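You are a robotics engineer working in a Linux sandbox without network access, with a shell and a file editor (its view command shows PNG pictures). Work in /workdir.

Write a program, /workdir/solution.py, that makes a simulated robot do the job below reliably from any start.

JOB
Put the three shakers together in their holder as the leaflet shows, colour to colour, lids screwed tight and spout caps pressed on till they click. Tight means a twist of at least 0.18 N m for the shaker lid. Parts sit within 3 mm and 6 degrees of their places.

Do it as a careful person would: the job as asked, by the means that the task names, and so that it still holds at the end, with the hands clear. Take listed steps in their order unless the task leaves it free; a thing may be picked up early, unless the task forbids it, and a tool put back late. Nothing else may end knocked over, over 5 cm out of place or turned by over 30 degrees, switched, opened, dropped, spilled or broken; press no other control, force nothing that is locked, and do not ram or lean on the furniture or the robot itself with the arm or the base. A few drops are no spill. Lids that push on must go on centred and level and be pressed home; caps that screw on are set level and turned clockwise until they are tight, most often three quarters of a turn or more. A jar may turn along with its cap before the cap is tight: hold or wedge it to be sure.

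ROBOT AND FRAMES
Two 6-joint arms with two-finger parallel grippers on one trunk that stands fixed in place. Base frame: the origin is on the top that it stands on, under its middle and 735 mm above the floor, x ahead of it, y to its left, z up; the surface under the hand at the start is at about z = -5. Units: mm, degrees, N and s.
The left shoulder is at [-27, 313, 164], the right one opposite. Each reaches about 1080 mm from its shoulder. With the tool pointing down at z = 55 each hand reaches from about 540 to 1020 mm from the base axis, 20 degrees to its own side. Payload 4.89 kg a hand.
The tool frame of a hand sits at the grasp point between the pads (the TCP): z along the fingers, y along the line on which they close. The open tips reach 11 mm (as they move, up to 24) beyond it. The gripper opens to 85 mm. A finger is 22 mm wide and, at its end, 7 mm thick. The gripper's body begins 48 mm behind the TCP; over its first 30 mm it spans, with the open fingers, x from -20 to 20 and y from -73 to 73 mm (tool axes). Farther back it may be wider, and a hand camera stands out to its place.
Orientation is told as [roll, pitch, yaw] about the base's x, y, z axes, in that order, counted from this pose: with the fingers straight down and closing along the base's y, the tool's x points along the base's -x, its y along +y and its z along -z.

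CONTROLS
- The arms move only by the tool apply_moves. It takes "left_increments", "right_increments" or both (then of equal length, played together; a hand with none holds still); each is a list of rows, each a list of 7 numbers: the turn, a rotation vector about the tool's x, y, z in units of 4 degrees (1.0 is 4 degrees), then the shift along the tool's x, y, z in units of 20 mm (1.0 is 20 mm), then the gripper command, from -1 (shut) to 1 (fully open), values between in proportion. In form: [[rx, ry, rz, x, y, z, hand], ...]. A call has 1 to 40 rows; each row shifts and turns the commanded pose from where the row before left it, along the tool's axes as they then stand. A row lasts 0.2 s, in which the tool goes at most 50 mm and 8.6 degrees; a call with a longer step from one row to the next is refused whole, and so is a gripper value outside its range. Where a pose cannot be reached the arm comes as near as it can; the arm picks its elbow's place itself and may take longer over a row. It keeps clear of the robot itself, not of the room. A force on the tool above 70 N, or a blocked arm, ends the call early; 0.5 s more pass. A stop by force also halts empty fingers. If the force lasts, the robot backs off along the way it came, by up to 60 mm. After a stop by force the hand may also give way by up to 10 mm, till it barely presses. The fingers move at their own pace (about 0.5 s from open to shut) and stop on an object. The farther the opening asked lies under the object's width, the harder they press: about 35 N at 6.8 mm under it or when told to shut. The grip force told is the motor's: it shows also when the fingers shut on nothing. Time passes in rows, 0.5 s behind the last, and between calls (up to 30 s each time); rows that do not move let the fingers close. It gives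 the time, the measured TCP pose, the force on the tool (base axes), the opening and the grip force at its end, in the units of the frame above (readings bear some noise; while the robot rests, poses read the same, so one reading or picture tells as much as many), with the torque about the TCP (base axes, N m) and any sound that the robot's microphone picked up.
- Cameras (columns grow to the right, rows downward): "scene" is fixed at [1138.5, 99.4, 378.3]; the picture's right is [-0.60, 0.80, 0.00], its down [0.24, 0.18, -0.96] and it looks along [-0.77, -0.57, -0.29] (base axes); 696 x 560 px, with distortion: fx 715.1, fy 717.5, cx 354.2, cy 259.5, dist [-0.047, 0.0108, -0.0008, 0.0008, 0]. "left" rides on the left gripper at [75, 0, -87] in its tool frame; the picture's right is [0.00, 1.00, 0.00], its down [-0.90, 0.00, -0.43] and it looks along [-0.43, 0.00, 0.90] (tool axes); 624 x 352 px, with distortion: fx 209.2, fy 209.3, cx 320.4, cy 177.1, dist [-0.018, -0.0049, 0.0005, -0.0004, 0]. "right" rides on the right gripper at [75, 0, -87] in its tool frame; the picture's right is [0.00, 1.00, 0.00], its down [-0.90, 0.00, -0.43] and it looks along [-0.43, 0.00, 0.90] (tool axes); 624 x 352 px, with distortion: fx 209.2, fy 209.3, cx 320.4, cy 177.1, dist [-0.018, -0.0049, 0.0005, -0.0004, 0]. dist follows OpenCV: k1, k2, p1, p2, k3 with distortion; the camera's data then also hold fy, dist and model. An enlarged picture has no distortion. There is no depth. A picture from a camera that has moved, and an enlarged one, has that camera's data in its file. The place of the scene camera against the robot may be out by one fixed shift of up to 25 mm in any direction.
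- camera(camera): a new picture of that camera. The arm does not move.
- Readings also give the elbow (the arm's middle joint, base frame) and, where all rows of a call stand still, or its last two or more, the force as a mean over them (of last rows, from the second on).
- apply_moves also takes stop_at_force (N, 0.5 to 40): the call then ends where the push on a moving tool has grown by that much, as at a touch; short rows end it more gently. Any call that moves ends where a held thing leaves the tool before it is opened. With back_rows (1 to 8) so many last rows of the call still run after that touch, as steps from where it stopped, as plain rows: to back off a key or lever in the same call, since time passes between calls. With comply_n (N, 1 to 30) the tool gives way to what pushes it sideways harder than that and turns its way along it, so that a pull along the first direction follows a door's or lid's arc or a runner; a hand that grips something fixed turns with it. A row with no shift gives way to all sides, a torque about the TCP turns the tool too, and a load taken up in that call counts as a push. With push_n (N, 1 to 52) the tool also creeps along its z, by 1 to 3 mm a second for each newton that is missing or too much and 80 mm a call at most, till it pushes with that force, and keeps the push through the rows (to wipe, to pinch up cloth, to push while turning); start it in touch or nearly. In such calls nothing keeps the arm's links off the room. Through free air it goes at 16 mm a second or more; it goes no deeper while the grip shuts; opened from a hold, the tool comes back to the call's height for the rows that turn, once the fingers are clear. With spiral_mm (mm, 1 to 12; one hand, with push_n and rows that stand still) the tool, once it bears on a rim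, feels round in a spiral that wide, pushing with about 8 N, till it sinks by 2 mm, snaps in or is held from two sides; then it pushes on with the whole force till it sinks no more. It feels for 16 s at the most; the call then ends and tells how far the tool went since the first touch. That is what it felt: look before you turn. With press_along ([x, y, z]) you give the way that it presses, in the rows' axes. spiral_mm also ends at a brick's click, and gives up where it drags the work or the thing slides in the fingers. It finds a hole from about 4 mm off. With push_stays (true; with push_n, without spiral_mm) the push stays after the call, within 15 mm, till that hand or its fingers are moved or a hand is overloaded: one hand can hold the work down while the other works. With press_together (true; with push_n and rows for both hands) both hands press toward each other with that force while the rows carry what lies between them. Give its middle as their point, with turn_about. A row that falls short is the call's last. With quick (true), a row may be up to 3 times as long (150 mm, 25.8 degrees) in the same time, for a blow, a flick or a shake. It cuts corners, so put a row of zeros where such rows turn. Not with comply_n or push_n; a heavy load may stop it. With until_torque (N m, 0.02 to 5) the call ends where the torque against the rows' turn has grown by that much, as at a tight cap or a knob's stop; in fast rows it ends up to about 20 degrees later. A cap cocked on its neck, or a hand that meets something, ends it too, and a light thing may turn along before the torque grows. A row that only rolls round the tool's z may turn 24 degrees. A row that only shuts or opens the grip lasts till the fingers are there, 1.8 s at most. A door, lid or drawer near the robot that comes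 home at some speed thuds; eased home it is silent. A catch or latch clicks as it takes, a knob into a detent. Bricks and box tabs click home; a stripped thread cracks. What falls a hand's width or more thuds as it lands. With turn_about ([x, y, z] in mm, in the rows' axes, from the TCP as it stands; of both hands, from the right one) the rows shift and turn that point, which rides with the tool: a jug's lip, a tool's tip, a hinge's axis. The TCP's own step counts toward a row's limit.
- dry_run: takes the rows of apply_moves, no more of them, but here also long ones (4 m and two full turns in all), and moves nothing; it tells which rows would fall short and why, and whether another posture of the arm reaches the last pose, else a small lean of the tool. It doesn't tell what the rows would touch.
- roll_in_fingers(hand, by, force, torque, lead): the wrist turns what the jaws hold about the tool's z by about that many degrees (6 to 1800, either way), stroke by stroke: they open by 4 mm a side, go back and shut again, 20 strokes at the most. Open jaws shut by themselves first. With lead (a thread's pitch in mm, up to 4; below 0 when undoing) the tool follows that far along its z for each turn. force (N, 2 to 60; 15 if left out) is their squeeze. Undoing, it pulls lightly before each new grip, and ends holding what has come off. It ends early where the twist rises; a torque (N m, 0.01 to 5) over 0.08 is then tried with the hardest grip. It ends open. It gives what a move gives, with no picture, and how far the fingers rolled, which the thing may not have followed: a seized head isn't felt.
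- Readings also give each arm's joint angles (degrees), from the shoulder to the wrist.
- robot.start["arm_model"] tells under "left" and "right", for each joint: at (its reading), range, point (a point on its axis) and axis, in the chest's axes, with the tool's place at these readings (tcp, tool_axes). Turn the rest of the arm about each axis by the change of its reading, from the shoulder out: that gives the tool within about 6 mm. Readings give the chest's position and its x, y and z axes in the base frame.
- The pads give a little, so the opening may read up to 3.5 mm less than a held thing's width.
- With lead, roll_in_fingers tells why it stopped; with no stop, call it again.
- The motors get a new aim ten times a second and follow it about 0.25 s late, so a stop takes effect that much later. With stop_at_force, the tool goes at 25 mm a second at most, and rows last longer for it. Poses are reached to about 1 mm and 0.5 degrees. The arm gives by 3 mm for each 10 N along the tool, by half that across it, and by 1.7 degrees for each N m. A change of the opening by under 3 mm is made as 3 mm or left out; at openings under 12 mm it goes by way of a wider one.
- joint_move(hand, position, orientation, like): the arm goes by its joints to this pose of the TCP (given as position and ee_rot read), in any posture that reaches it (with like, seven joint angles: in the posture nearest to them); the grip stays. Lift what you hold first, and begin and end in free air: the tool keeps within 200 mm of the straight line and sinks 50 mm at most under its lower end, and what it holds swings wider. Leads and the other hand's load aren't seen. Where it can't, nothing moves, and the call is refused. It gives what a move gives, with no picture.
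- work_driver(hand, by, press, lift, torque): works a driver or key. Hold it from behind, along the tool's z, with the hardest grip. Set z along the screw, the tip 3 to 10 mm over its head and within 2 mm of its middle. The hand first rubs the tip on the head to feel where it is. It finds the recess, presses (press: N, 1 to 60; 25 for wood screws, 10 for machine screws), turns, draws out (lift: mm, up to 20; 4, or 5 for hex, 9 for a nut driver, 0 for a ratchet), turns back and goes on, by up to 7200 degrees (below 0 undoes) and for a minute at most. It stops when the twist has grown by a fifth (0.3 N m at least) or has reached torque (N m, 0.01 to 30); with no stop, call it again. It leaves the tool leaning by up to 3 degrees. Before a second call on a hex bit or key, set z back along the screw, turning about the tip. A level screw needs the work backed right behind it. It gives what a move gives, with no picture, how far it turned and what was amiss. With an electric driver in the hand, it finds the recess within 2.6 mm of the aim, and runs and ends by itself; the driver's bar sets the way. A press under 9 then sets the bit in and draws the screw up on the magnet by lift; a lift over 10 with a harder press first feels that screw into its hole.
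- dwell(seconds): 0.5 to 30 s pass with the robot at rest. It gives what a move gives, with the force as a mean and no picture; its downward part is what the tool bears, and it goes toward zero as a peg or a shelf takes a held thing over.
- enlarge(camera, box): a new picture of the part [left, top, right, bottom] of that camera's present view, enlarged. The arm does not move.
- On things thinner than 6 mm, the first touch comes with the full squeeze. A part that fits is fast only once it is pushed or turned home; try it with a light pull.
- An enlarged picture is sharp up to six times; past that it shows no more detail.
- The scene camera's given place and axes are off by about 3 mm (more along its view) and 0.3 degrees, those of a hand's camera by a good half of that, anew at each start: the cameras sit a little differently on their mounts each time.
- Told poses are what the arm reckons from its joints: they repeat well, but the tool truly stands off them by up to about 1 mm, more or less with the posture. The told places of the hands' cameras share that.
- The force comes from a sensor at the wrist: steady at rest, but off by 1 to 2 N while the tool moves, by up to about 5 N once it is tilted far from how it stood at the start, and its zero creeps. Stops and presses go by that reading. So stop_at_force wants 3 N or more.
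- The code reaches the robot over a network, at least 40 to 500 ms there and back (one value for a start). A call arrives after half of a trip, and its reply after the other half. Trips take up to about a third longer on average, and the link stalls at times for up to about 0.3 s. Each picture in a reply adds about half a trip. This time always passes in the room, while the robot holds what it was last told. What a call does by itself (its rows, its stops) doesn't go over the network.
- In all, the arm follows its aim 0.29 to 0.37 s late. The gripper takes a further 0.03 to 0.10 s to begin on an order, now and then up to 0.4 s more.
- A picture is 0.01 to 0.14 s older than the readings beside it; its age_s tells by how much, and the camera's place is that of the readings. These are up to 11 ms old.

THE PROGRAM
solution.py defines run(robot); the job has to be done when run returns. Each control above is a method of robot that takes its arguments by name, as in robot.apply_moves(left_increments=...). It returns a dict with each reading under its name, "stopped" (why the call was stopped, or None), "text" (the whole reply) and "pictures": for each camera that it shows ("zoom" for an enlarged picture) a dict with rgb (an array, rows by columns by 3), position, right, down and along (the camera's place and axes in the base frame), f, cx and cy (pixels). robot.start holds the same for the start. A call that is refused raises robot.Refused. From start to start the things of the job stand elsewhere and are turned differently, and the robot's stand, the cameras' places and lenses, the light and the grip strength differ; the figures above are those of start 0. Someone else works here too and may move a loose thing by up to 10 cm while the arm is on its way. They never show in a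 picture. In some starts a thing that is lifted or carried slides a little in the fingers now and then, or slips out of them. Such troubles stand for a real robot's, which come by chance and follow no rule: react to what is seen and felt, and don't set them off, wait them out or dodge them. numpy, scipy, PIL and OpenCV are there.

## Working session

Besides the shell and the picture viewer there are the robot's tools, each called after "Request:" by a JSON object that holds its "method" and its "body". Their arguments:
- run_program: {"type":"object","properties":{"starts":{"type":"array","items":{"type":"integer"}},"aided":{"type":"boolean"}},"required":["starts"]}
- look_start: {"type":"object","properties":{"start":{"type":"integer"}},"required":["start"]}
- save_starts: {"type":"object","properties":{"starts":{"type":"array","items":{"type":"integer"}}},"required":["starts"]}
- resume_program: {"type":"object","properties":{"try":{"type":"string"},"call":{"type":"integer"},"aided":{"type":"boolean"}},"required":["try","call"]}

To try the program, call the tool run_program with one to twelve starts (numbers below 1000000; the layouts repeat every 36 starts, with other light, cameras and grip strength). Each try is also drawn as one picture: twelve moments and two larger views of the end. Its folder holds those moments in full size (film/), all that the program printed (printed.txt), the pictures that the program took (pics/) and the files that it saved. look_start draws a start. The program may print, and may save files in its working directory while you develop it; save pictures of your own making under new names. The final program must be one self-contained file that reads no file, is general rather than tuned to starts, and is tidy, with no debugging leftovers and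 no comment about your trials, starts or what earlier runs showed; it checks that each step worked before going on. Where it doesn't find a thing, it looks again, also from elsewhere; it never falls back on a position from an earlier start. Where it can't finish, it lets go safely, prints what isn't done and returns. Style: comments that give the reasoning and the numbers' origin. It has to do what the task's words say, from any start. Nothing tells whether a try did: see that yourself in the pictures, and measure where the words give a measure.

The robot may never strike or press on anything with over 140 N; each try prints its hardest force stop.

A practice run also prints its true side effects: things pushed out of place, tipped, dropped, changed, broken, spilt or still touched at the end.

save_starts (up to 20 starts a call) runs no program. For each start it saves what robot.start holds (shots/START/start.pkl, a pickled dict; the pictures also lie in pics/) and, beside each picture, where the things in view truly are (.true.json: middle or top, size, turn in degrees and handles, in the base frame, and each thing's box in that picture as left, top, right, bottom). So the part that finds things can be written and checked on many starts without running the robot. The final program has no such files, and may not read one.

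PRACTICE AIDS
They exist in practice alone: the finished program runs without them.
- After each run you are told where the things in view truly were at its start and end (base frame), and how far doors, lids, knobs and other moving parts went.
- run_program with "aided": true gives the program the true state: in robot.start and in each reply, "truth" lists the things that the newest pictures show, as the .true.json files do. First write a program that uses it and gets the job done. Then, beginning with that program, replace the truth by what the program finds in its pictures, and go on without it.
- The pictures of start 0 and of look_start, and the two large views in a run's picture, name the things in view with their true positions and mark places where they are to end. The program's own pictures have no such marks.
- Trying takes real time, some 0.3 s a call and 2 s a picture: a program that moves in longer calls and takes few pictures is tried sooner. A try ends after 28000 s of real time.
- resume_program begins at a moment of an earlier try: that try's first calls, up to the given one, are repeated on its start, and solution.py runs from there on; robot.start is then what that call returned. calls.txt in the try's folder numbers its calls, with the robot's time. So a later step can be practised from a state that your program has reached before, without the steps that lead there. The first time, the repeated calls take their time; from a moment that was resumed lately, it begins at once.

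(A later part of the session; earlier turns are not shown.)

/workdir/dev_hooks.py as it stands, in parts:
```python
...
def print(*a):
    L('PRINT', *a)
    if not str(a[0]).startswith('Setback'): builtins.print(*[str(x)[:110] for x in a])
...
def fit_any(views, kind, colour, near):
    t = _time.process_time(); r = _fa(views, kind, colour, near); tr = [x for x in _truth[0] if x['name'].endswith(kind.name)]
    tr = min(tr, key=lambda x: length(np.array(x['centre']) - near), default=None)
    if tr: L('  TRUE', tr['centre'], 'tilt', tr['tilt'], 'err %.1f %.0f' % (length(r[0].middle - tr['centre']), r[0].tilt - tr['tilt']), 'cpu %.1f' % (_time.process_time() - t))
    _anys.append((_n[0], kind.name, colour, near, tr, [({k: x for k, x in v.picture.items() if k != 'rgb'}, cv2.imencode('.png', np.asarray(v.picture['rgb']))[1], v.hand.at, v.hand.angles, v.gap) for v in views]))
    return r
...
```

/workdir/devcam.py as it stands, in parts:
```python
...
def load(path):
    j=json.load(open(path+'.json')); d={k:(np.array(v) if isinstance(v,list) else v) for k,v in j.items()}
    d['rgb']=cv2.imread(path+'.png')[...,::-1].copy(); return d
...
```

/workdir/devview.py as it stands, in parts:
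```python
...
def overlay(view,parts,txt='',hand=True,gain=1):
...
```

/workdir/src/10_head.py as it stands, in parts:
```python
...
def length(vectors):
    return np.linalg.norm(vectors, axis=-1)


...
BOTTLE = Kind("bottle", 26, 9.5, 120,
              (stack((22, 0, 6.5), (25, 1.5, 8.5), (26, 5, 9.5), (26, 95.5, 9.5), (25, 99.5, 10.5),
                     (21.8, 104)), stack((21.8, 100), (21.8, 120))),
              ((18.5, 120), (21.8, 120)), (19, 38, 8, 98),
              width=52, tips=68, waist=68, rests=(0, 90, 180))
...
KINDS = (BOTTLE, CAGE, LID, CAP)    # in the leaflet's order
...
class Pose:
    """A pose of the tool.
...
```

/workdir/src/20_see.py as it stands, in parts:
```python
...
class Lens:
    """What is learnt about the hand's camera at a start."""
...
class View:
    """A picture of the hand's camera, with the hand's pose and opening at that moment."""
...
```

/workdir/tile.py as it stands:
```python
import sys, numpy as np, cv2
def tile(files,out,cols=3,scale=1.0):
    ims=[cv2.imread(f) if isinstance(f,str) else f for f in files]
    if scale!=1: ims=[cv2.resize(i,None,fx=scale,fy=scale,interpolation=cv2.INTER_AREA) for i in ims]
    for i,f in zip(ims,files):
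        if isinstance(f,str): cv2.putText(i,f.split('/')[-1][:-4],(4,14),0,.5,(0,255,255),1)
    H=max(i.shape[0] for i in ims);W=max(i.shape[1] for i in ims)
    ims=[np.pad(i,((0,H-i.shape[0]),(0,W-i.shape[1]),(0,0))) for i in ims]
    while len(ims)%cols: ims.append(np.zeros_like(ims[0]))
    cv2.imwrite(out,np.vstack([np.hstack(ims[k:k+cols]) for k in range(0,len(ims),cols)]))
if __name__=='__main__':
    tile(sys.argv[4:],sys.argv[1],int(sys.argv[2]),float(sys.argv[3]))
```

```bash
cd /workdir && f() { grep -v 'seen_in_seat\|spout\|check_shakers\|stacks\|PRINT\|genexpr' runs/020_start$1/log.txt; }; f 41 | awk '$1>164 && $1<545' | grep 'examine\|TRUE\|SETBACK\|find_fallen\|DROP\|pick\|loose' | cut -c1-140 | head -32; f 51 | awk '$1>1700 && $1<1900' | grep 'examine\|TRUE\|SETBACK\|find_fallen\|DROP\|loose' | cut -c1-140; f 53 | awk '$1>1600 && $1<1700' | grep 'examine\|TRUE\|SETBACK\|find_fallen\|DROP\|loose' | cut -c1-140
cat > anys.py <<'P'
from devview import *
import pickle
def anys(d):
    white,err,A=pickle.load(open(d+'/anys.pkl','rb')); lens=Lens(white,err); out=[]
    for n,kn,c,near,tr,vs in A:
        views=[View({**p,'rgb':cv2.imdecode(b,1)},lens,Pose(at,*ang),gap) for p,b,at,ang,gap in vs]
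        out.append((n,{k.name:k for k in KINDS}[kn],c,near,tr,views))
    return out
P
python3 - <<'P'
from anys import *
rows=[]
for d in sorted(glob.glob('runs/020_*')):
    for n,k,c,near,tr,views in anys(d):
        if tr is None or length(np.array(tr['centre'])-near)>36 and k is not BOTTLE or length(np.array(tr['centre'])-near)>100:
            p,m=fit_any(views,k,c,near); print(d[-2:],p,near.round(),round(m,2),round(p.tilt))
            if m>.5: rows.append(np.hstack([cv2.resize(overlay(v,[p],f'{d[-2:]} {p} {m:.2f}',hand=False),(400,226)) for v in views]))
cv2.imwrite('/tmp/a.png',np.vstack(rows[:5]))
P
```

```text
 164.4 SETBACK in pick the hand met something on its way down
 221.3 examine bottle blue [ 224.4 -405.6   55. ]
 238.5   TRUE [229.0, -406.0, 55.0] tilt 0 err 0.5 0 cpu 1.9
 238.5   loose 12 clutter 17992
 238.5 pick red bottle
 257.4   see[38] pick red bottle foot [ 232.9 -582.9   -5. ] d [-0.1 -0.   0. ] tilt 0.0 m 0.82
 260.6 DROP red bottle foot [ 348.9 -556.4   74. ]
 262.2 SETBACK in place dropped on purpose
 318.6 examine bottle blue [ 236.2 -421.9   55. ]
 336.2   TRUE [241.0, -424.0, 55.0] tilt 0 err 1.0 0 cpu 2.0
 336.2 examine bottle red [ 928.6 -520.    55. ]
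 355.7   TRUE [616.0, -571.0, 55.0] tilt 0 err 306.7 0 cpu 1.9
 355.7 examine bottle red [ 331.7 -600.    55. ]
 376.0   TRUE [308.0, -576.0, 21.0] tilt 90 err 1.1 -0 cpu 1.9
 376.0   loose 12 clutter 18821
 376.0 pick green bottle
 392.2   see[45] pick green bottle foot [ 615.8 -572.6   -5. ] d [-0.  -0.9  0. ] tilt 0.0 m 0.87
 414.1 pick blue bottle
 424.2 SETBACK in pick the blue bottle has been moved
 480.8 examine bottle blue [ 240. -440.   55.]
 498.3   TRUE [245.0, -439.0, 55.0] tilt 0 err 0.3 0 cpu 2.0
 498.3 examine bottle red [ 926.2 -518.8   55. ]
 519.0   TRUE [516.0, -500.0, 61.0] tilt 0 err 420.6 180 cpu 1.7
 519.0 examine bottle red [ 314.2 -559.2   55. ]
 539.1   TRUE [308.0, -576.0, 21.0] tilt 90 err 1.0 -0 cpu 1.8
 539.1   loose 11 clutter 18309
 539.1 pick red bottle
1742.4 examine cap blue [ 496.3 -641.3    4.5]
1759.4   TRUE [476.0, -609.0, 5.0] tilt 0 err 36.7 180 cpu 0.9
1759.4   loose 2 clutter 9131
1781.3 DROP green cap foot [ 662.  -423.6   83.3]
1782.9 SETBACK in place dropped on purpose
1845.5 examine cap green [ 663.6 -429.8    4.5]
1862.5   TRUE [663.0, -424.0, 5.0] tilt 0 err 5.3 0 cpu 0.9
1862.5 examine cap blue [ 496.3 -641.3    4.5]
1882.5   TRUE [476.0, -609.0, 5.0] tilt 0 err 36.7 180 cpu 0.9
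1882.5   loose 2 clutter 7932
1630.5 examine cap red [ 881.3 -494.3    4.5]
1645.7   TRUE [858.0, -447.0, 5.0] tilt 0 err 51.7 180 cpu 1.0
1645.7   loose 1 clutter 11086
1675.0 examine cap red [ 768.  -322.    10.6]
1691.7   TRUE [766.0, -332.0, 9.0] tilt 89 err 1.3 1 cpu 0.9
41 red bottle [ 929. -520.   55.] 0.11 0
41 red bottle [ 926. -519.   55.] 0.12 180
51 white cage [ 642. -280.   16.] 0.89 0
51 blue cap [ 496. -641.    4.] 0.72 180
51 blue cap [ 496. -641.    4.] 0.72 180
53 red cap [ 881. -494.    4.] 0.92 180
```

View /tmp/a.png

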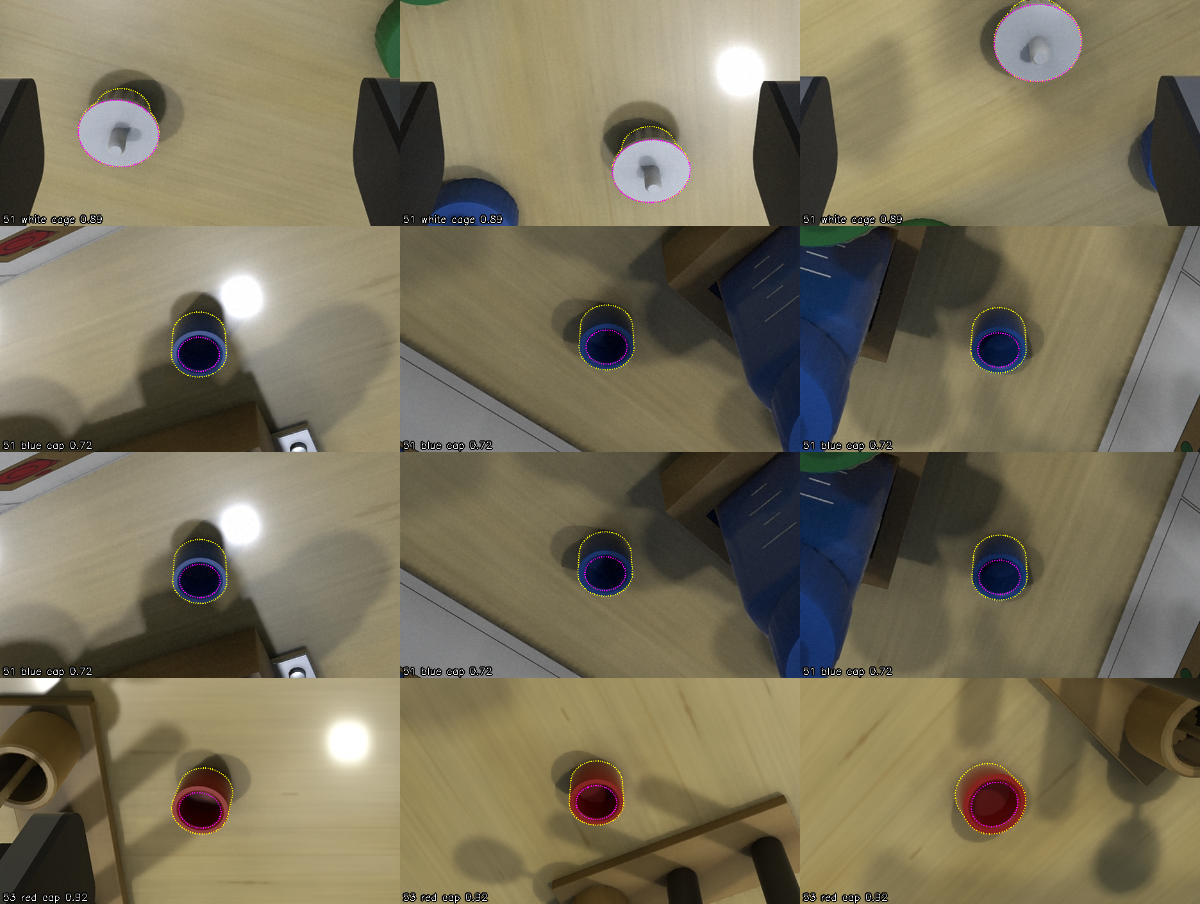

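```bash
cd /workdir; ls; wc -l src/*.py; cat build.sh; cat src/10_head.py
```

```text
alltruth.py
anys.py
build.sh
dev_hooks.py
devcam.py
devlib.py
devview.py
drop.py
exp.py
fitlib.py
pics
runs
sheet.py
shots
solution.py
src
src_v2
start0
summ.py
t.py
t2.py
t3.py
t4.py
t5.py
t6.py
t7.py
tile.py
truth.json
view
  386 src/10_head.py
  479 src/20_see.py
  199 src/30_world.py
  141 src/40_arm.py
  598 src/50_job.py
 1803 total
#!/bin/bash
cd /workdir
python3 - "$@" <<'P'
import glob,sys
s='\n\n\n'.join(open(f).read().strip('\n') for f in sorted(glob.glob('src/*.py')))+'\n'
if 'dev' in sys.argv: s+=open('dev_hooks.py').read()
for extra in sys.argv[2:]: s+='\n'+open(extra).read()
compile(s,'solution.py','exec'); open('solution.py','w').write(s)
P
"""Puts three drink shakers together in their holder, in the leaflet's order:
bottles into the pockets of their colour, mixing cages into the necks, lids screwed tight,
spout caps pressed on.

The right arm does the work and its camera does all the looking. Units are mm, degrees, N and
N m, in the base frame unless a name or comment says otherwise.
"""
from collections import Counter
from copy import copy
from dataclasses import dataclass, field, replace
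from functools import cached_property
from itertools import product

import cv2
import numpy as np
from scipy import ndimage
from scipy.optimize import least_squares
from scipy.spatial import ConvexHull, cKDTree
from scipy.spatial.transform import Rotation

X, Y, Z = np.eye(3)
TABLE = -5.0                        # height of the work surface, as given
COLOURS = ("red", "green", "blue")


# ------------------------------------------------------------------------------------ geometry

def turn(axis, degrees):
    """Rotation matrix about a unit axis."""
    return Rotation.from_rotvec(np.asarray(axis, float) * degrees, degrees=True).as_matrix()


def heading(degrees):
    """Level unit vector."""
    return np.array([np.cos(np.radians(degrees)), np.sin(np.radians(degrees)), 0.0])


def bearing(vector):
    return float(np.degrees(np.arctan2(vector[1], vector[0])))


def wrap(degrees, period=360.0):
    return (degrees + period / 2) % period - period / 2


def length(vectors):
    return np.linalg.norm(vectors, axis=-1)


def ramp(value, low, high):
    return np.clip((value - low) / (high - low), 0.0, 1.0)


def grid(*axes):
    """All combinations of the given values, one to a row."""
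    return np.stack(np.meshgrid(*axes, indexing="ij"), -1).reshape(-1, len(axes)).astype(float)


def ring(radius, z, corner=None):
    """Points round a circle, or round a square with rounded corners of that half width."""
    angles = np.radians(np.arange(48) * 7.5 + 3.75)
    way = np.stack([np.cos(angles), np.sin(angles)], 1)
    corner = radius if corner is None else corner
    return np.column_stack([way * corner + np.sign(way) * (radius - corner), np.full(48, z)])


@dataclass
class Box:
    """A box with rounded upright edges (a cylinder where they meet), used as an obstacle."""
    middle: np.ndarray
    axes: np.ndarray
    half: tuple
    corner: float = 0.0

    def distance(self, points):
        """Distance from the surface, below zero inside."""
        out = np.abs((points - self.middle) @ self.axes) - self.half
        side = out[..., :2] + self.corner
        side = length(np.maximum(side, 0)) + np.minimum(side.max(-1), 0) - self.corner
        both = np.stack([side, out[..., 2]], -1)
        return length(np.maximum(both, 0)) + np.minimum(both.max(-1), 0)

    def corners(self):
        return self.middle + (grid((-1, 1), (-1, 1), (-1, 1)) * self.half) @ self.axes.T


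# ----------------------------------------------------------------------------------- the things

@dataclass(frozen=True, eq=False)
class Kind:
    """The shape of a part, about its axis, with z = 0 at its foot (measured in close-ups)."""
    name: str
    radius: float
    corner: float       # radius of its upright edges; equal to radius for round parts
    height: float
    pieces: tuple       # convex pieces, each a cloud of points; together they give the outline
    creases: tuple      # (radius, z) of circles that show as edges; from below if z is 0
    blob: tuple         # from afar: radius surely inside, radius surely outside, lowest z, top z
    width: float = 0.0  # what the jaws close on when it stands upright
    tips: float = 0.0   # height over its foot to which the finger tips then go
    waist: float = 0.0  # height over its foot at which it is taken when it has fallen over
    rests: tuple = ()   # the tilts at which it can lie on something level

    @property
    def slide(self):
        """How far it can slide down and still have 20 mm of itself between the pads."""
        return max(self.height - self.tips - 20, 0)


def stack(*rings):
    return np.vstack([ring(*r) for r in rings])


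BOTTLE = Kind("bottle", 26, 9.5, 120,
              (stack((22, 0, 6.5), (25, 1.5, 8.5), (26, 5, 9.5), (26, 95.5, 9.5), (25, 99.5, 10.5),
                     (21.8, 104)), stack((21.8, 100), (21.8, 120))),
              ((18.5, 120), (21.8, 120)), (19, 38, 8, 98),
              width=52, tips=68, waist=68, rests=(0, 90, 180))
CAGE = Kind("cage", 21.2, 21.2, 34,
            (stack((21.2, 18), (21.2, 20)), stack((15.5, 0), (17.5, 18)),
             stack((4.7, 20), (4.7, 32), (3.2, 34))),
            ((21.2, 20),), (16, 27, 17, 20), width=9, tips=21.8, waist=18, rests=(0, 72.4, 143))
LID = Kind("lid", 27, 27, 35,
           (stack((26.5, 0), (26.5, 17.8), (24.5, 19.8)), stack((10, 20), (10, 34.3), (9, 35.3))),
           ((6.35, 35.3), (22.5, 0)), (22, 33, 0, 19),
           width=54, tips=3.5, waist=9, rests=(0, 90, 135, 180))
CAP = Kind("cap", 14, 14, 19, (stack((13.8, 0), (13.8, 17.5), (12.55, 19)),),
           ((12.55, 19), (10.3, 0)), (9, 20, 0, 18),
           width=28, tips=3.5, waist=9.5, rests=(0, 90, 180))
DOT = Kind("dot", 8, 8, 0, (stack((8, 0)),), (), (4.5, 12, 0, 0))
KINDS = (BOTTLE, CAGE, LID, CAP)    # in the leaflet's order


@dataclass(eq=False)
class Part:
    """A part and where it is believed to be: the middle of its foot, and its axes."""
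    kind: Kind
    colour: str
    foot: np.ndarray
    axes: np.ndarray = field(default_factory=lambda: np.eye(3))
    home: bool = False      # in its place, and screwed tight or clicked on if that is needed

    def __str__(self):
        return f"{self.colour} {self.kind.name}"

    def points(self, own):
        return self.foot + own @ self.axes.T

    @property
    def middle(self):
        return self.points(Z * self.kind.height / 2)

    @property
    def tilt(self):
        return float(np.degrees(np.arccos(np.clip(self.axes[2, 2], -1, 1))))

    @property
    def upright(self):
        return self.tilt < 1

    @property
    def width(self):
        """What the jaws close on."""
        return self.kind.width if self.upright else 2 * self.kind.radius

    @property
    def box(self):
        kind = self.kind
        return Box(self.middle, self.axes, (kind.radius, kind.radius, kind.height / 2),
                   kind.corner)

    @property
    def balls(self):
        """Small balls (x, y, z, radius) over its surface."""
        kind = self.kind
        skin = stack(*[(kind.radius, z, kind.corner)
                       for z in np.linspace(0, kind.height, 2 + kind.height // 25)])[::3]
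        return np.column_stack([self.points(skin), np.full(len(skin), 2.0)])

    @property
    def clouds(self):
        return [self.points(piece) for piece in self.kind.pieces]

    @property
    def bottom(self):
        return np.vstack(self.clouds)[:, 2].min()

    @property
    def top(self):
        return np.vstack(self.clouds)[:, 2].max()

    def moved(self, shift):
        return replace(self, foot=self.foot + shift)


@dataclass
class Holder:
    """The block with three pockets in a row, each with a colour dot before it (measured)."""
    dot: np.ndarray     # the middle dot
    yaw: float          # direction of the row; the pockets lie to the right of it
    order: tuple        # the dots' colours along the row

    TOP = TABLE + 36.0
    FLOOR = TABLE + 6.0
    PITCH = 88.0
    DOT_TO_POCKET = 39.4

    @property
    def front(self):
        return heading(self.yaw + 90)

    def dot_of(self, colour):
        return self.dot + heading(self.yaw) * self.PITCH * (self.order.index(colour) - 1)

    def pocket_of(self, colour):
        return self.dot_of(colour) - self.front * self.DOT_TO_POCKET + Z * (self.FLOOR - self.TOP)

    @property
    def boxes(self):
        """The 260 x 90 block, and the low tabs that bolt it down."""
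        axes = turn(Z, self.yaw)
        return [Box(self.dot + axes @ [0, -32.7, -18], axes, (130, 45, 18)),
                Box(self.dot + axes @ [0, -47, -32], axes, (150, 11, 4))]


@dataclass
class Leaflet:
    """An A3 board that leans back from its lower edge, on a stand 193 deep (measured)."""
    edge: np.ndarray    # middle of the lower edge
    yaw: float          # direction of that edge; the board leans to the right of it

    LEAN = 26.8

    @property
    def board(self):
        axes = turn(Z, self.yaw) @ turn(X, self.LEAN)
        return Box(self.edge + axes @ [0, -1.5, 148.5], axes, (210, 1.5, 148.5))

    @property
    def boxes(self):
        axes = turn(Z, self.yaw)
        return [self.board, Box(self.edge + axes @ [0, -97, 2], axes, (210, 96, 2))]


# ------------------------------------------------------------------------------------- the hand

DOWN = np.diag([-1.0, 1.0, -1.0])   # the tool's axes at roll = pitch = yaw = 0
OPEN = 85.0
CAMERA = (75, 0, -87)               # in the tool's frame


@dataclass
class Pose:
    """A pose of the tool.

    yaw is not wrapped, as the wrist's range spans nearly a full turn. lean turns the tool about
    the jaws' line; above zero it lifts the camera's side. roll tips the jaws' line.
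    """
    at: np.ndarray
    yaw: float
    lean: float = 0.0
    roll: float = 0.0

    @cached_property
    def axes(self):
        angles = [self.yaw, self.roll, self.lean]
        return Rotation.from_euler("ZXY", angles, degrees=True).as_matrix() @ DOWN

    @property
    def angles(self):
        return np.array([self.yaw, self.lean, self.roll])

    def points(self, own):
        return self.at + np.asarray(own, float) @ self.axes.T

    def own(self, points):
        return (points - self.at) @ self.axes

    def hold(self, part):
        """The part in the tool's frame."""
        return replace(part, foot=self.own(part.foot), axes=self.axes.T @ part.axes)

    def carry(self, held):
        """A part of the tool's frame in the base frame."""
        return replace(held, foot=self.points(held.foot), axes=self.axes @ held.axes)

    def moved(self, shift):
        return replace(self, at=self.at + shift)

    def at_height(self, z):
        return self.moved(Z * (z - self.at[2]))

    def toward(self, other, share):
        return Pose(self.at + (other.at - self.at) * share,
                    *(self.angles + (other.angles - self.angles) * share))

    def steps_to(self, other, mm, degrees=8.0):
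        """Evenly spaced poses on the straight way to the other, which is the last."""
        count = int(max(length(other.at - self.at) / mm,
                        length(other.angles - self.angles) / degrees)) + 1
        return [self.toward(other, (k + 1) / count) for k in range(count)]


def tip_reach(gap):
    """How far the tips stand beyond the TCP: they swing on 57 mm links, from 24 shut to 11 open."""
    return float(np.sqrt(57.15 ** 2 - (gap / 2 - 6.3) ** 2) - 33.0)


def hand_outline(gap):
    """Convex clouds (tool frame) that cover what the hand's camera sees of the hand."""
    tip, face = tip_reach(gap), gap / 2
    clouds = [grid((-22, 22), (-30, 30), (-54, -66))]
    for side in (-1, 1):
        pad = grid((-10, 11), (face, face + 11), (tip - 0.5, tip - 39))
        knuckle = grid((-10, 17), (face + 6, face + 31), (tip - 39, tip - 50))
        links = np.vstack([knuckle, grid((-10, 19), (9, 70), (-72,))])
        clouds += [pad * [1, side, 1], links * [1, side, 1]]
    return clouds


def hand_balls(gap):
    """Balls (x, y, z, radius; tool frame) that cover the hand, as measured in side views."""
    tip, face, shut = tip_reach(gap), gap / 2, OPEN - gap
    finger = [(x, face + r - 1, tip - back, r) for x in (-6, 6)
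              for back, r in ((5, 5), (13, 7), (23, 7.5), (33, 7.5))]
    for x in (-7, 7):
        finger += list(np.linspace((x, face + 18, tip - 49, 13),
                                   (x, 61 - shut / 10, shut / 5 - 78, 13), 4))
        finger += list(np.linspace((x, face + 8, tip - 47, 13), (x, 18, -72, 13), 3))
    body = [(0, 0, z, 39) for z in (-87, -115, -145, -175, -205)]
    side_box = [(-37, 0, -77, 22), (-37, 0, -93, 22)]
    camera = [(78, 0, -92, 23), (50, 0, -105, 12)]
    return np.vstack([finger, np.array(finger) * [1, -1, 1, 1], body, side_box, camera])


# The right arm, from robot.start["arm_model"]: the shoulder on its upright axis; upper arm and
# forearm; how far the wrist stands aside of that axis; the wrist's link; wrist to TCP.
SHOULDER = np.array([60.0, -420.0, 164.0])
UPPER_ARM, FOREARM, ASIDE, WRIST_LINK, WRIST_TO_TCP = 425.0, 392.0, 134.0, 100.0, 242.0
WRIST_RANGE = 168.0                 # the last joint ends at 175 both ways


@dataclass
class Posture:
    balls: np.ndarray       # (x, y, z, radius) over the forearm and the wrist
    housing: np.ndarray     # the same over the shoulder's housing, which juts out sideways
    wrist: float            # the last joint's angle


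def posture(pose):
    """How the arm stands at this pose; None out of reach."""
    across, _, tool = pose.axes.T
    centre = pose.at - WRIST_TO_TCP * tool
    radius = length((centre - SHOULDER)[:2])
    if radius < ASIDE + 10:
        return None
    pan = bearing(centre - SHOULDER) - np.degrees(np.arcsin(ASIDE / radius))
    side = heading(pan + 90)
    link = np.cross(tool, side) / length(np.cross(tool, side))
    bend = centre - WRIST_LINK * link
    span = bend - ASIDE * side - SHOULDER
    # Folded further than 160 the arm meets itself; stretched it is 817 long
    if not 160 < length(span) < 803:
        return None
    along = (UPPER_ARM ** 2 - FOREARM ** 2 + length(span) ** 2) / (2 * length(span))
    way = span / length(span)
    elbow = SHOULDER + way * along + np.cross(way, side) * np.sqrt(UPPER_ARM ** 2 - along ** 2)
    tubes = [(elbow, SHOULDER + span, 44, 9), (SHOULDER + span - 20 * side, bend, 44, 4),
             (bend - 20 * link, centre, 42, 4), (centre - 20 * tool, centre + 40 * tool, 42, 2)]
    balls = [np.linspace([*a, r], [*b, r], count) for a, b, r, count in tubes]
    wrist = np.degrees(np.arctan2(np.cross(link, across) @ -tool, -link @ across))
    housing = np.array([[*(SHOULDER + side * out), 62] for out in (80, 120, 160)])
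    return Posture(np.vstack(balls), housing, pan - pose.yaw + wrap(wrist - pan + pose.yaw))


def within_reach(pose):
    """The pose, raised or lowered as little as needed to be reached; None if that fails."""
    for shift in sorted(range(-260, 261, 10), key=abs):
        if posture(pose.moved(Z * shift)) is not None:
            return pose.moved(Z * shift)
    return None


def wrist_allows(pose):
    arm = posture(pose)
    return arm is not None and abs(arm.wrist) < WRIST_RANGE
```

```bash
cd /workdir; cat src/30_world.py src/40_arm.py
```

```text
# ------------------------------------------------------------------------------ what is in the way

AREA = (130, 1020, -800, -130)      # x and y of the table's top that the right hand reaches
MARGIN = 12.0                       # by which the hand passes things on its way


def carve(views, clouds):
    """Finds what else stands on the table, and where the table is bare, in cells of 6 mm.

    A cell is empty if the views see wood through it, and taken if they see something else that
    the known things (clouds) do not explain. All under a taken cell counts as taken, for a thin
    stem or a wooden foot does not show.
    """
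    layers = []
    for view in views:
        unexplained = view.clear * (1 - cv2.dilate(view.cover(clouds), np.ones((7, 7))))
        wood = cv2.erode(view.mask("wood"), np.ones((3, 3)))
        layers.append(np.dstack([wood, 1 - wood]) * unexplained[..., None])

    def votes(cells):
        return np.array([v.read(layer, v.project(cells)) > 0.7 for v, layer in zip(views, layers)])

    ground = grid(np.arange(0, 1500, 6), np.arange(-1000, 0, 6), [TABLE])
    wood, other = votes(ground).sum(0).T
    bare = ((wood >= 2) & (wood > 2 * other)).reshape(250, -1)
    patches, _ = ndimage.label(ndimage.binary_opening(bare, iterations=2))
    bare = ground[patches.ravel() == np.bincount(patches[patches > 0]).argmax()]
    edges = ConvexHull(bare[:, :2]).equations

    heights = TABLE + np.arange(5, 200, 10)
    cells = grid(np.arange(AREA[0], AREA[1] + 100, 6), np.arange(*AREA[2:], 6), heights)
    seen = votes(cells)
    for view, vote in zip(views, seen):
        # A cell that shows against the floor beside the table is no evidence
        rays = cells[vote[:, 1]] - view.eye
        ends = view.eye[:2] + rays[:, :2] * (TABLE - view.eye[2]) / rays[:, 2:]
        vote[vote[:, 1], 1] = (ends @ edges[:, :2].T + edges[:, 2]).max(1) < -12
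    wood, other = seen.sum(0).T
    taken = ((other >= 3) & (wood == 0)).reshape(len(np.unique(cells[:, 0])), -1, len(heights))
    # A few lone cells are chance meetings of glare spots; a post of 18 mm fills dozens
    lumps, _ = ndimage.label(taken, np.ones((3, 3, 3)))
    taken = (taken & (np.bincount(lumps.ravel())[lumps] >= 8)).reshape(-1, len(heights))
    taken = np.cumsum(taken[:, ::-1], 1)[:, ::-1] > 0
    return cells[taken.ravel()], bare


class World:
    """All that is known to stand on the table."""

    def __init__(self, holder, leaflet):
        self.holder = holder
        self.leaflet = leaflet.boxes if leaflet else []
        self.loose = []                             # the job's parts that lie about
        self.suspects = []                          # seen from afar, not yet looked at
        self.stacks = {c: [] for c in COLOURS}      # those in place, from the bottle up
        self.clutter = self.bare = None             # search trees of points

    @property
    def placed(self):
        return [part for stack_ in self.stacks.values() for part in stack_]

    def clouds(self, parts):
        """What these parts and the leaflet hide."""
        return [c for part in parts for c in part.clouds] + [b.corners() for b in self.leaflet]

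    def progress(self, colour):
        return sum(part.home for part in self.stacks[colour])

    def missing(self):
        """The kinds and colours of the parts whose whereabouts are not known."""
        wanted = [(kind, "white" if kind is CAGE else colour) for colour in COLOURS
                  for kind in KINDS[len(self.stacks[colour]):]]
        for part in self.loose:
            if (part.kind, part.colour) in wanted:
                wanted.remove((part.kind, part.colour))
        return wanted

    def when_finished(self):
        """The table as it will be, with three whole shakers and nothing lying about."""
        world = copy(self)
        world.loose = []
        whole = replace(BOTTLE, radius=LID.radius, height=147)
        world.stacks = {c: [Part(whole, c, self.holder.pocket_of(c), turn(Z, self.holder.yaw))]
                        for c in COLOURS}
        return world

    def map_the_rest(self, views):
        clouds = self.clouds(self.loose + self.placed) + [self.holder.boxes[0].corners()]
        clutter, bare = carve(views, clouds)
        self.clutter, self.bare = cKDTree(clutter), cKDTree(bare[:, :2])

    def free_spots(self, near):
        """Roomy places on the bare table, in easy reach and well apart, the nearest first."""
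        spots = self.bare.data[::3]
        reach = length(spots - SHOULDER[:2])
        # 113 cells fill a circle of 36 mm; with most of them bare it is not at the table's edge
        spots = spots[(reach > 330) & (reach < 720)
                      & (self.bare.query_ball_point(spots, 36, return_length=True) > 100)]
        points = np.column_stack([spots, np.full(len(spots), TABLE + 10)])
        # The hand needs 45 more beside the holder, where the shakers will stand
        room = np.minimum(self.distances(points), self.holder.boxes[0].distance(points) - 45)
        cost = length(spots - near[:2]) + 8 * np.maximum(80 - room, 0)
        chosen = []
        for spot in spots[room > 40][np.argsort(cost[room > 40])]:
            if all(length(spot - other[:2]) > 70 for other in chosen):
                chosen.append(np.array([*spot, TABLE]))
        return chosen

    def distances(self, points, ignore=()):
        """From each point to the nearest thing but the table and the ignored parts."""
        boxes = self.holder.boxes + [p.box for p in self.loose + self.placed if p not in ignore]
        room = [box.distance(points) for box in boxes]
        # The leaflet is placed to about 10 mm, the clutter to a cell
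        room += [box.distance(points) - 10 for box in self.leaflet]
        if self.clutter is not None:
            room.append(self.clutter.query(points, distance_upper_bound=100)[0] - 5)
        return np.min(room, 0)

    def in_sight(self, eye, point, radius):
        """Whether nothing known stands between the eye and a ball."""
        ray = np.linspace(point, eye, 30)
        return self.distances(ray[ray[:, 2] > point[2] + 1.5 * radius]).min() > 0.7 * radius

    def allows(self, arm):
        """Whether the shoulder's housing, which hangs lower than a bottle's top, is clear."""
        return arm is not None and all(
            (part.box.distance(arm.housing[:, :3]) - arm.housing[:, 3]).min() > 3
            for part in self.loose + self.suspects if part.kind is BOTTLE)

    def room_for(self, pose, gap, held=None, ignore=()):
        """The clearance of the hand, the arm and a held part, which may slide, at this pose."""
        arm = posture(pose)
        if not self.allows(arm):
            return -np.inf
        hand = hand_balls(gap)
        balls = [np.column_stack([pose.points(hand[:, :3]), hand[:, 3]]), arm.balls]
        if held is not None:
            balls += [pose.carry(held).moved(-Z * slid).balls for slid in (0, held.kind.slide)]
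        centres, radii = np.vstack(balls)[:, :3], np.vstack(balls)[:, 3]
        # The pads, whose balls are the small ones, may come down to the table when empty
        over_table = (centres[:, 2] - TABLE - radii)[(radii > 8) | (held is not None)]
        return float(min((self.distances(centres, ignore) - radii).min(), over_table.min()))

    def raised_clear(self, pose, gap, held=None):
        """The pose, raised till all clears by MARGIN or else by as much as it can; or None."""
        best, most, pose = None, 2.0, within_reach(pose)
        while pose and pose.at[2] < 450:
            room = self.room_for(pose, gap, held)
            if room >= MARGIN:
                return pose
            if room > most:
                best, most = pose, room
            pose = pose.moved(Z * np.clip(MARGIN + 1 - room, 5, 40))
        return best

    def vantage(self, pose):
        """A pose near this one that the open hand can take, or None. It is swung to the left
        round the shoulder if a bottle stands in the housing's way."""
        spot = (pose.at - SHOULDER) * [1, 1, 0]
        spot *= np.clip(length(spot), 290, 780) / length(spot)
        for swung in range(0, 60, 5):
            at = SHOULDER * [1, 1, 0] + turn(Z, swung) @ spot + Z * pose.at[2]
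            clear = self.raised_clear(replace(pose, at=at), OPEN)
            if clear and wrist_allows(clear):
                return clear
        return None

    def way_through(self, corners, gap, held, lowest):
        """Poses that pass over these corners, no higher than need be; None if there are none."""
        level = max(min(corners[0].at[2], corners[-1].at[2]), lowest)
        flat = [corner.at_height(level) for corner in corners]
        way = flat[:1] + [p for a, b in zip(flat, flat[1:]) for p in a.steps_to(b, 20)]
        for end in (0, -1):
            way[end] = way[end].at_height(max(level, corners[end].at[2]))
        way = [self.raised_clear(pose, gap, held) for pose in way]
        if not all(way):
            return None
        # One hill with no dips, which rises a step early, as the arm cuts corners, and at 1 in 1
        z = ndimage.maximum_filter1d([pose.at[2] for pose in way], 3)
        z = np.minimum(np.maximum.accumulate(z), np.maximum.accumulate(z[::-1])[::-1])
        z = (z - 20 * np.abs(np.subtract.outer(*[np.arange(len(z))] * 2))).max(1)
        return [within_reach(pose.at_height(height)) for pose, height in zip(way, z)]

    def route(self, start, goal, gap, held=None, lowest=0.0):
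        """A way from over the start to over the goal. A part is carried round tall things
        rather than over them where that is not far, so that it has not far to fall."""
        ways = [self.way_through([start, goal], gap, held, lowest)]
        bump = ways[0] and (max(pose.at[2] for pose in ways[0])
                            - max(ways[0][0].at[2], ways[0][-1].at[2], start.at[2] + 55))
        if ways[0] is None or (held and bump > 10):
            aside = heading(bearing(goal.at - start.at) + 90)
            ways += [self.way_through([start, start.toward(goal, share).moved(aside * mm), goal],
                                      gap, held, lowest)
                     for share in (0.25, 0.75) for mm in (-170, -85, 85, 170)]
        floor = min(start.at[2], goal.at[2]) + 20
        return min(filter(None, ways), default=None,
                   key=lambda way: sum(max(pose.at[2] - floor, 20) ** 2 for pose in way))


# --------------------------------------------------------------------------------------- the arm

class Setback(Exception):
    """A step did not work; the message says what was seen or felt."""


class Arm:
    """The right arm and its camera."""

    def __init__(self, robot):
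        self.robot = robot
        self.reply = robot.start
        self.opening = OPEN         # as last asked of the fingers
        self.slack = np.zeros(3)    # how far the commanded place lies beyond the measured one
        self.sounds = []            # what the microphone has picked up
        self.lens = Lens()
        self.first_view = self.look()

    @property
    def pose(self):
        told = Rotation.from_euler("xyz", self.reply["right_ee_rot"], degrees=True)
        yaw, roll, lean = told.as_euler("ZXY", degrees=True)
        joints = self.reply["right_joint angles"]
        wound = joints[0] - joints[6]
        return Pose(np.array(self.reply["right_position"], float), wound + wrap(yaw - wound),
                    lean, roll)

    @property
    def gap(self):
        return self.reply["right_finger_gap"]

    @property
    def wrist(self):
        return self.reply["right_joint angles"][6]

    @property
    def twist(self):
        """The torque against a clockwise turn."""
        return self.reply["right_ft_torque"][2]

    def rows(self, poses):
        """The increments that lead through the poses."""
        rows, last = [], self.pose.moved(self.slack)
        for pose in poses:
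            spin = Rotation.from_matrix(last.axes.T @ pose.axes).as_rotvec(degrees=True)
            rows.append([*(spin / 4).tolist(), *(last.own(pose.at) / 20).tolist(), self.grip_value])
            last = pose
        return rows

    @property
    def grip_value(self):
        return float(np.clip(2 * self.opening / OPEN - 1, -1, 1))

    def play(self, rows, **options):
        """Runs the rows; says why they were stopped, or None."""
        for k in range(0, len(rows), 40):
            self.reply = self.robot.apply_moves(right_increments=rows[k:k + 40], **options)
            self.sounds += [line for line in self.reply["text"].splitlines() if "heard:" in line]
            if self.reply["stopped"]:
                break
        return self.reply["stopped"]

    def through(self, poses, mm=45.0, degrees=8.0, **options):
        """Moves through the poses, by at most so much a row. A still row ends the move."""
        last, path = self.pose.moved(self.slack), []
        for pose in poses:
            path += last.steps_to(pose, mm, degrees)
            last = pose
        rows = self.rows(path + [last])
        self.slack = np.zeros(3)
        return self.play(rows, **options)

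    def move(self, *poses, mm=45.0, **options):
        """A move through free air."""
        stopped = self.through(poses, mm, **options)
        if stopped:
            raise Setback("a move was " + stopped.split(";")[0])
        if length(self.pose.at - poses[-1].at) > 8:
            self.slack = poses[-1].at - self.pose.at
            raise Setback("the arm fell short of its aim")

    def feel_to(self, goal):
        """A move among things: slow, and ended by a touch."""
        self.through([goal], 5, stop_at_force=6)
        if length(self.pose.at - goal.at) > 4:
            raise Setback("the hand met something on its way down")

    def settle(self, goal, tolerance=0.35):
        """Goes to a near goal and takes out the 0.8 mm or so by which the joints stick."""
        for _ in range(5):
            miss = [*(goal.at - self.pose.at) * [1, 1, 0.4], *(goal.angles - self.pose.angles) / 2]
            if length(miss) < tolerance:
                break
            self.move(self.pose.toward(goal, 1.0 if length(miss) > 2 else 0.75), mm=25)

    def push(self, force, spins=(0.0, 0.0), **options):
        """Presses straight down with that force, while turning clockwise by so much a row."""
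        down = -Z @ self.pose.axes
        rows = [[0.0, 0.0, spin / 4, 0.0, 0.0, 0.0, self.grip_value] for spin in spins]
        stopped = self.play(rows, push_n=force, press_along=down.tolist(), **options)
        # The arm gives by 0.3 mm for each newton, and the commanded pose stays that much deeper
        self.slack = -Z * 0.3 * max(self.reply["right_ft_force"][2], 0)
        return stopped

    def grip(self, opening):
        self.opening = opening
        self.play([[0.0] * 6 + [self.grip_value]])

    def reaches(self, poses):
        """Asks the robot whether it can follow these poses from where it is."""
        reply = self.robot.dry_run(right_increments=self.rows(poses))
        return "every row is in reach" in reply["text"]

    def look(self, points=None):
        """A picture: the whole view, or enlarged to just hold these points."""
        if points is None:
            picture = self.robot.camera(camera="right")["pictures"]["right"]
            return View(picture, self.lens, self.pose, self.gap)
        # The camera rides on the hand, so any whole view tells where the points will show
        first = self.first_view
        pixels = first.project(first.hand.points(self.pose.own(points)))
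        size = np.array(first.rgb.shape[1::-1])
        half = size / 2 * np.clip(((np.ptp(pixels, axis=0) + 8) / size).max(), 1 / 5, 0.98)
        middle = np.clip((pixels.min(0) + pixels.max(0)) / 2, half, size - half)
        box = np.concatenate([middle - half, middle + half]).round().astype(int).tolist()
        picture = self.robot.enlarge(camera="right", box=box)["pictures"]["zoom"]
        return View(picture, self.lens, self.pose, self.gap)

    def look_at(self, part, margin=14.0):
        box = part.box
        return self.look(replace(box, half=np.add(box.half, [margin, margin, 3])).corners())

    def park_the_left_hand(self):
        """It starts at the table's edge, where the right hand needs the room."""
        at = np.array(self.robot.start["left_position"], float)
        way = np.array([at[0], 220.0, max(at[2], 380.0)]) - at
        count = int(length(way) / 45) + 1
        row = [0.0] * 3 + (way @ DOWN / count / 20).tolist() + [1.0]
        self.reply = self.robot.apply_moves(left_increments=[row] * count)
```

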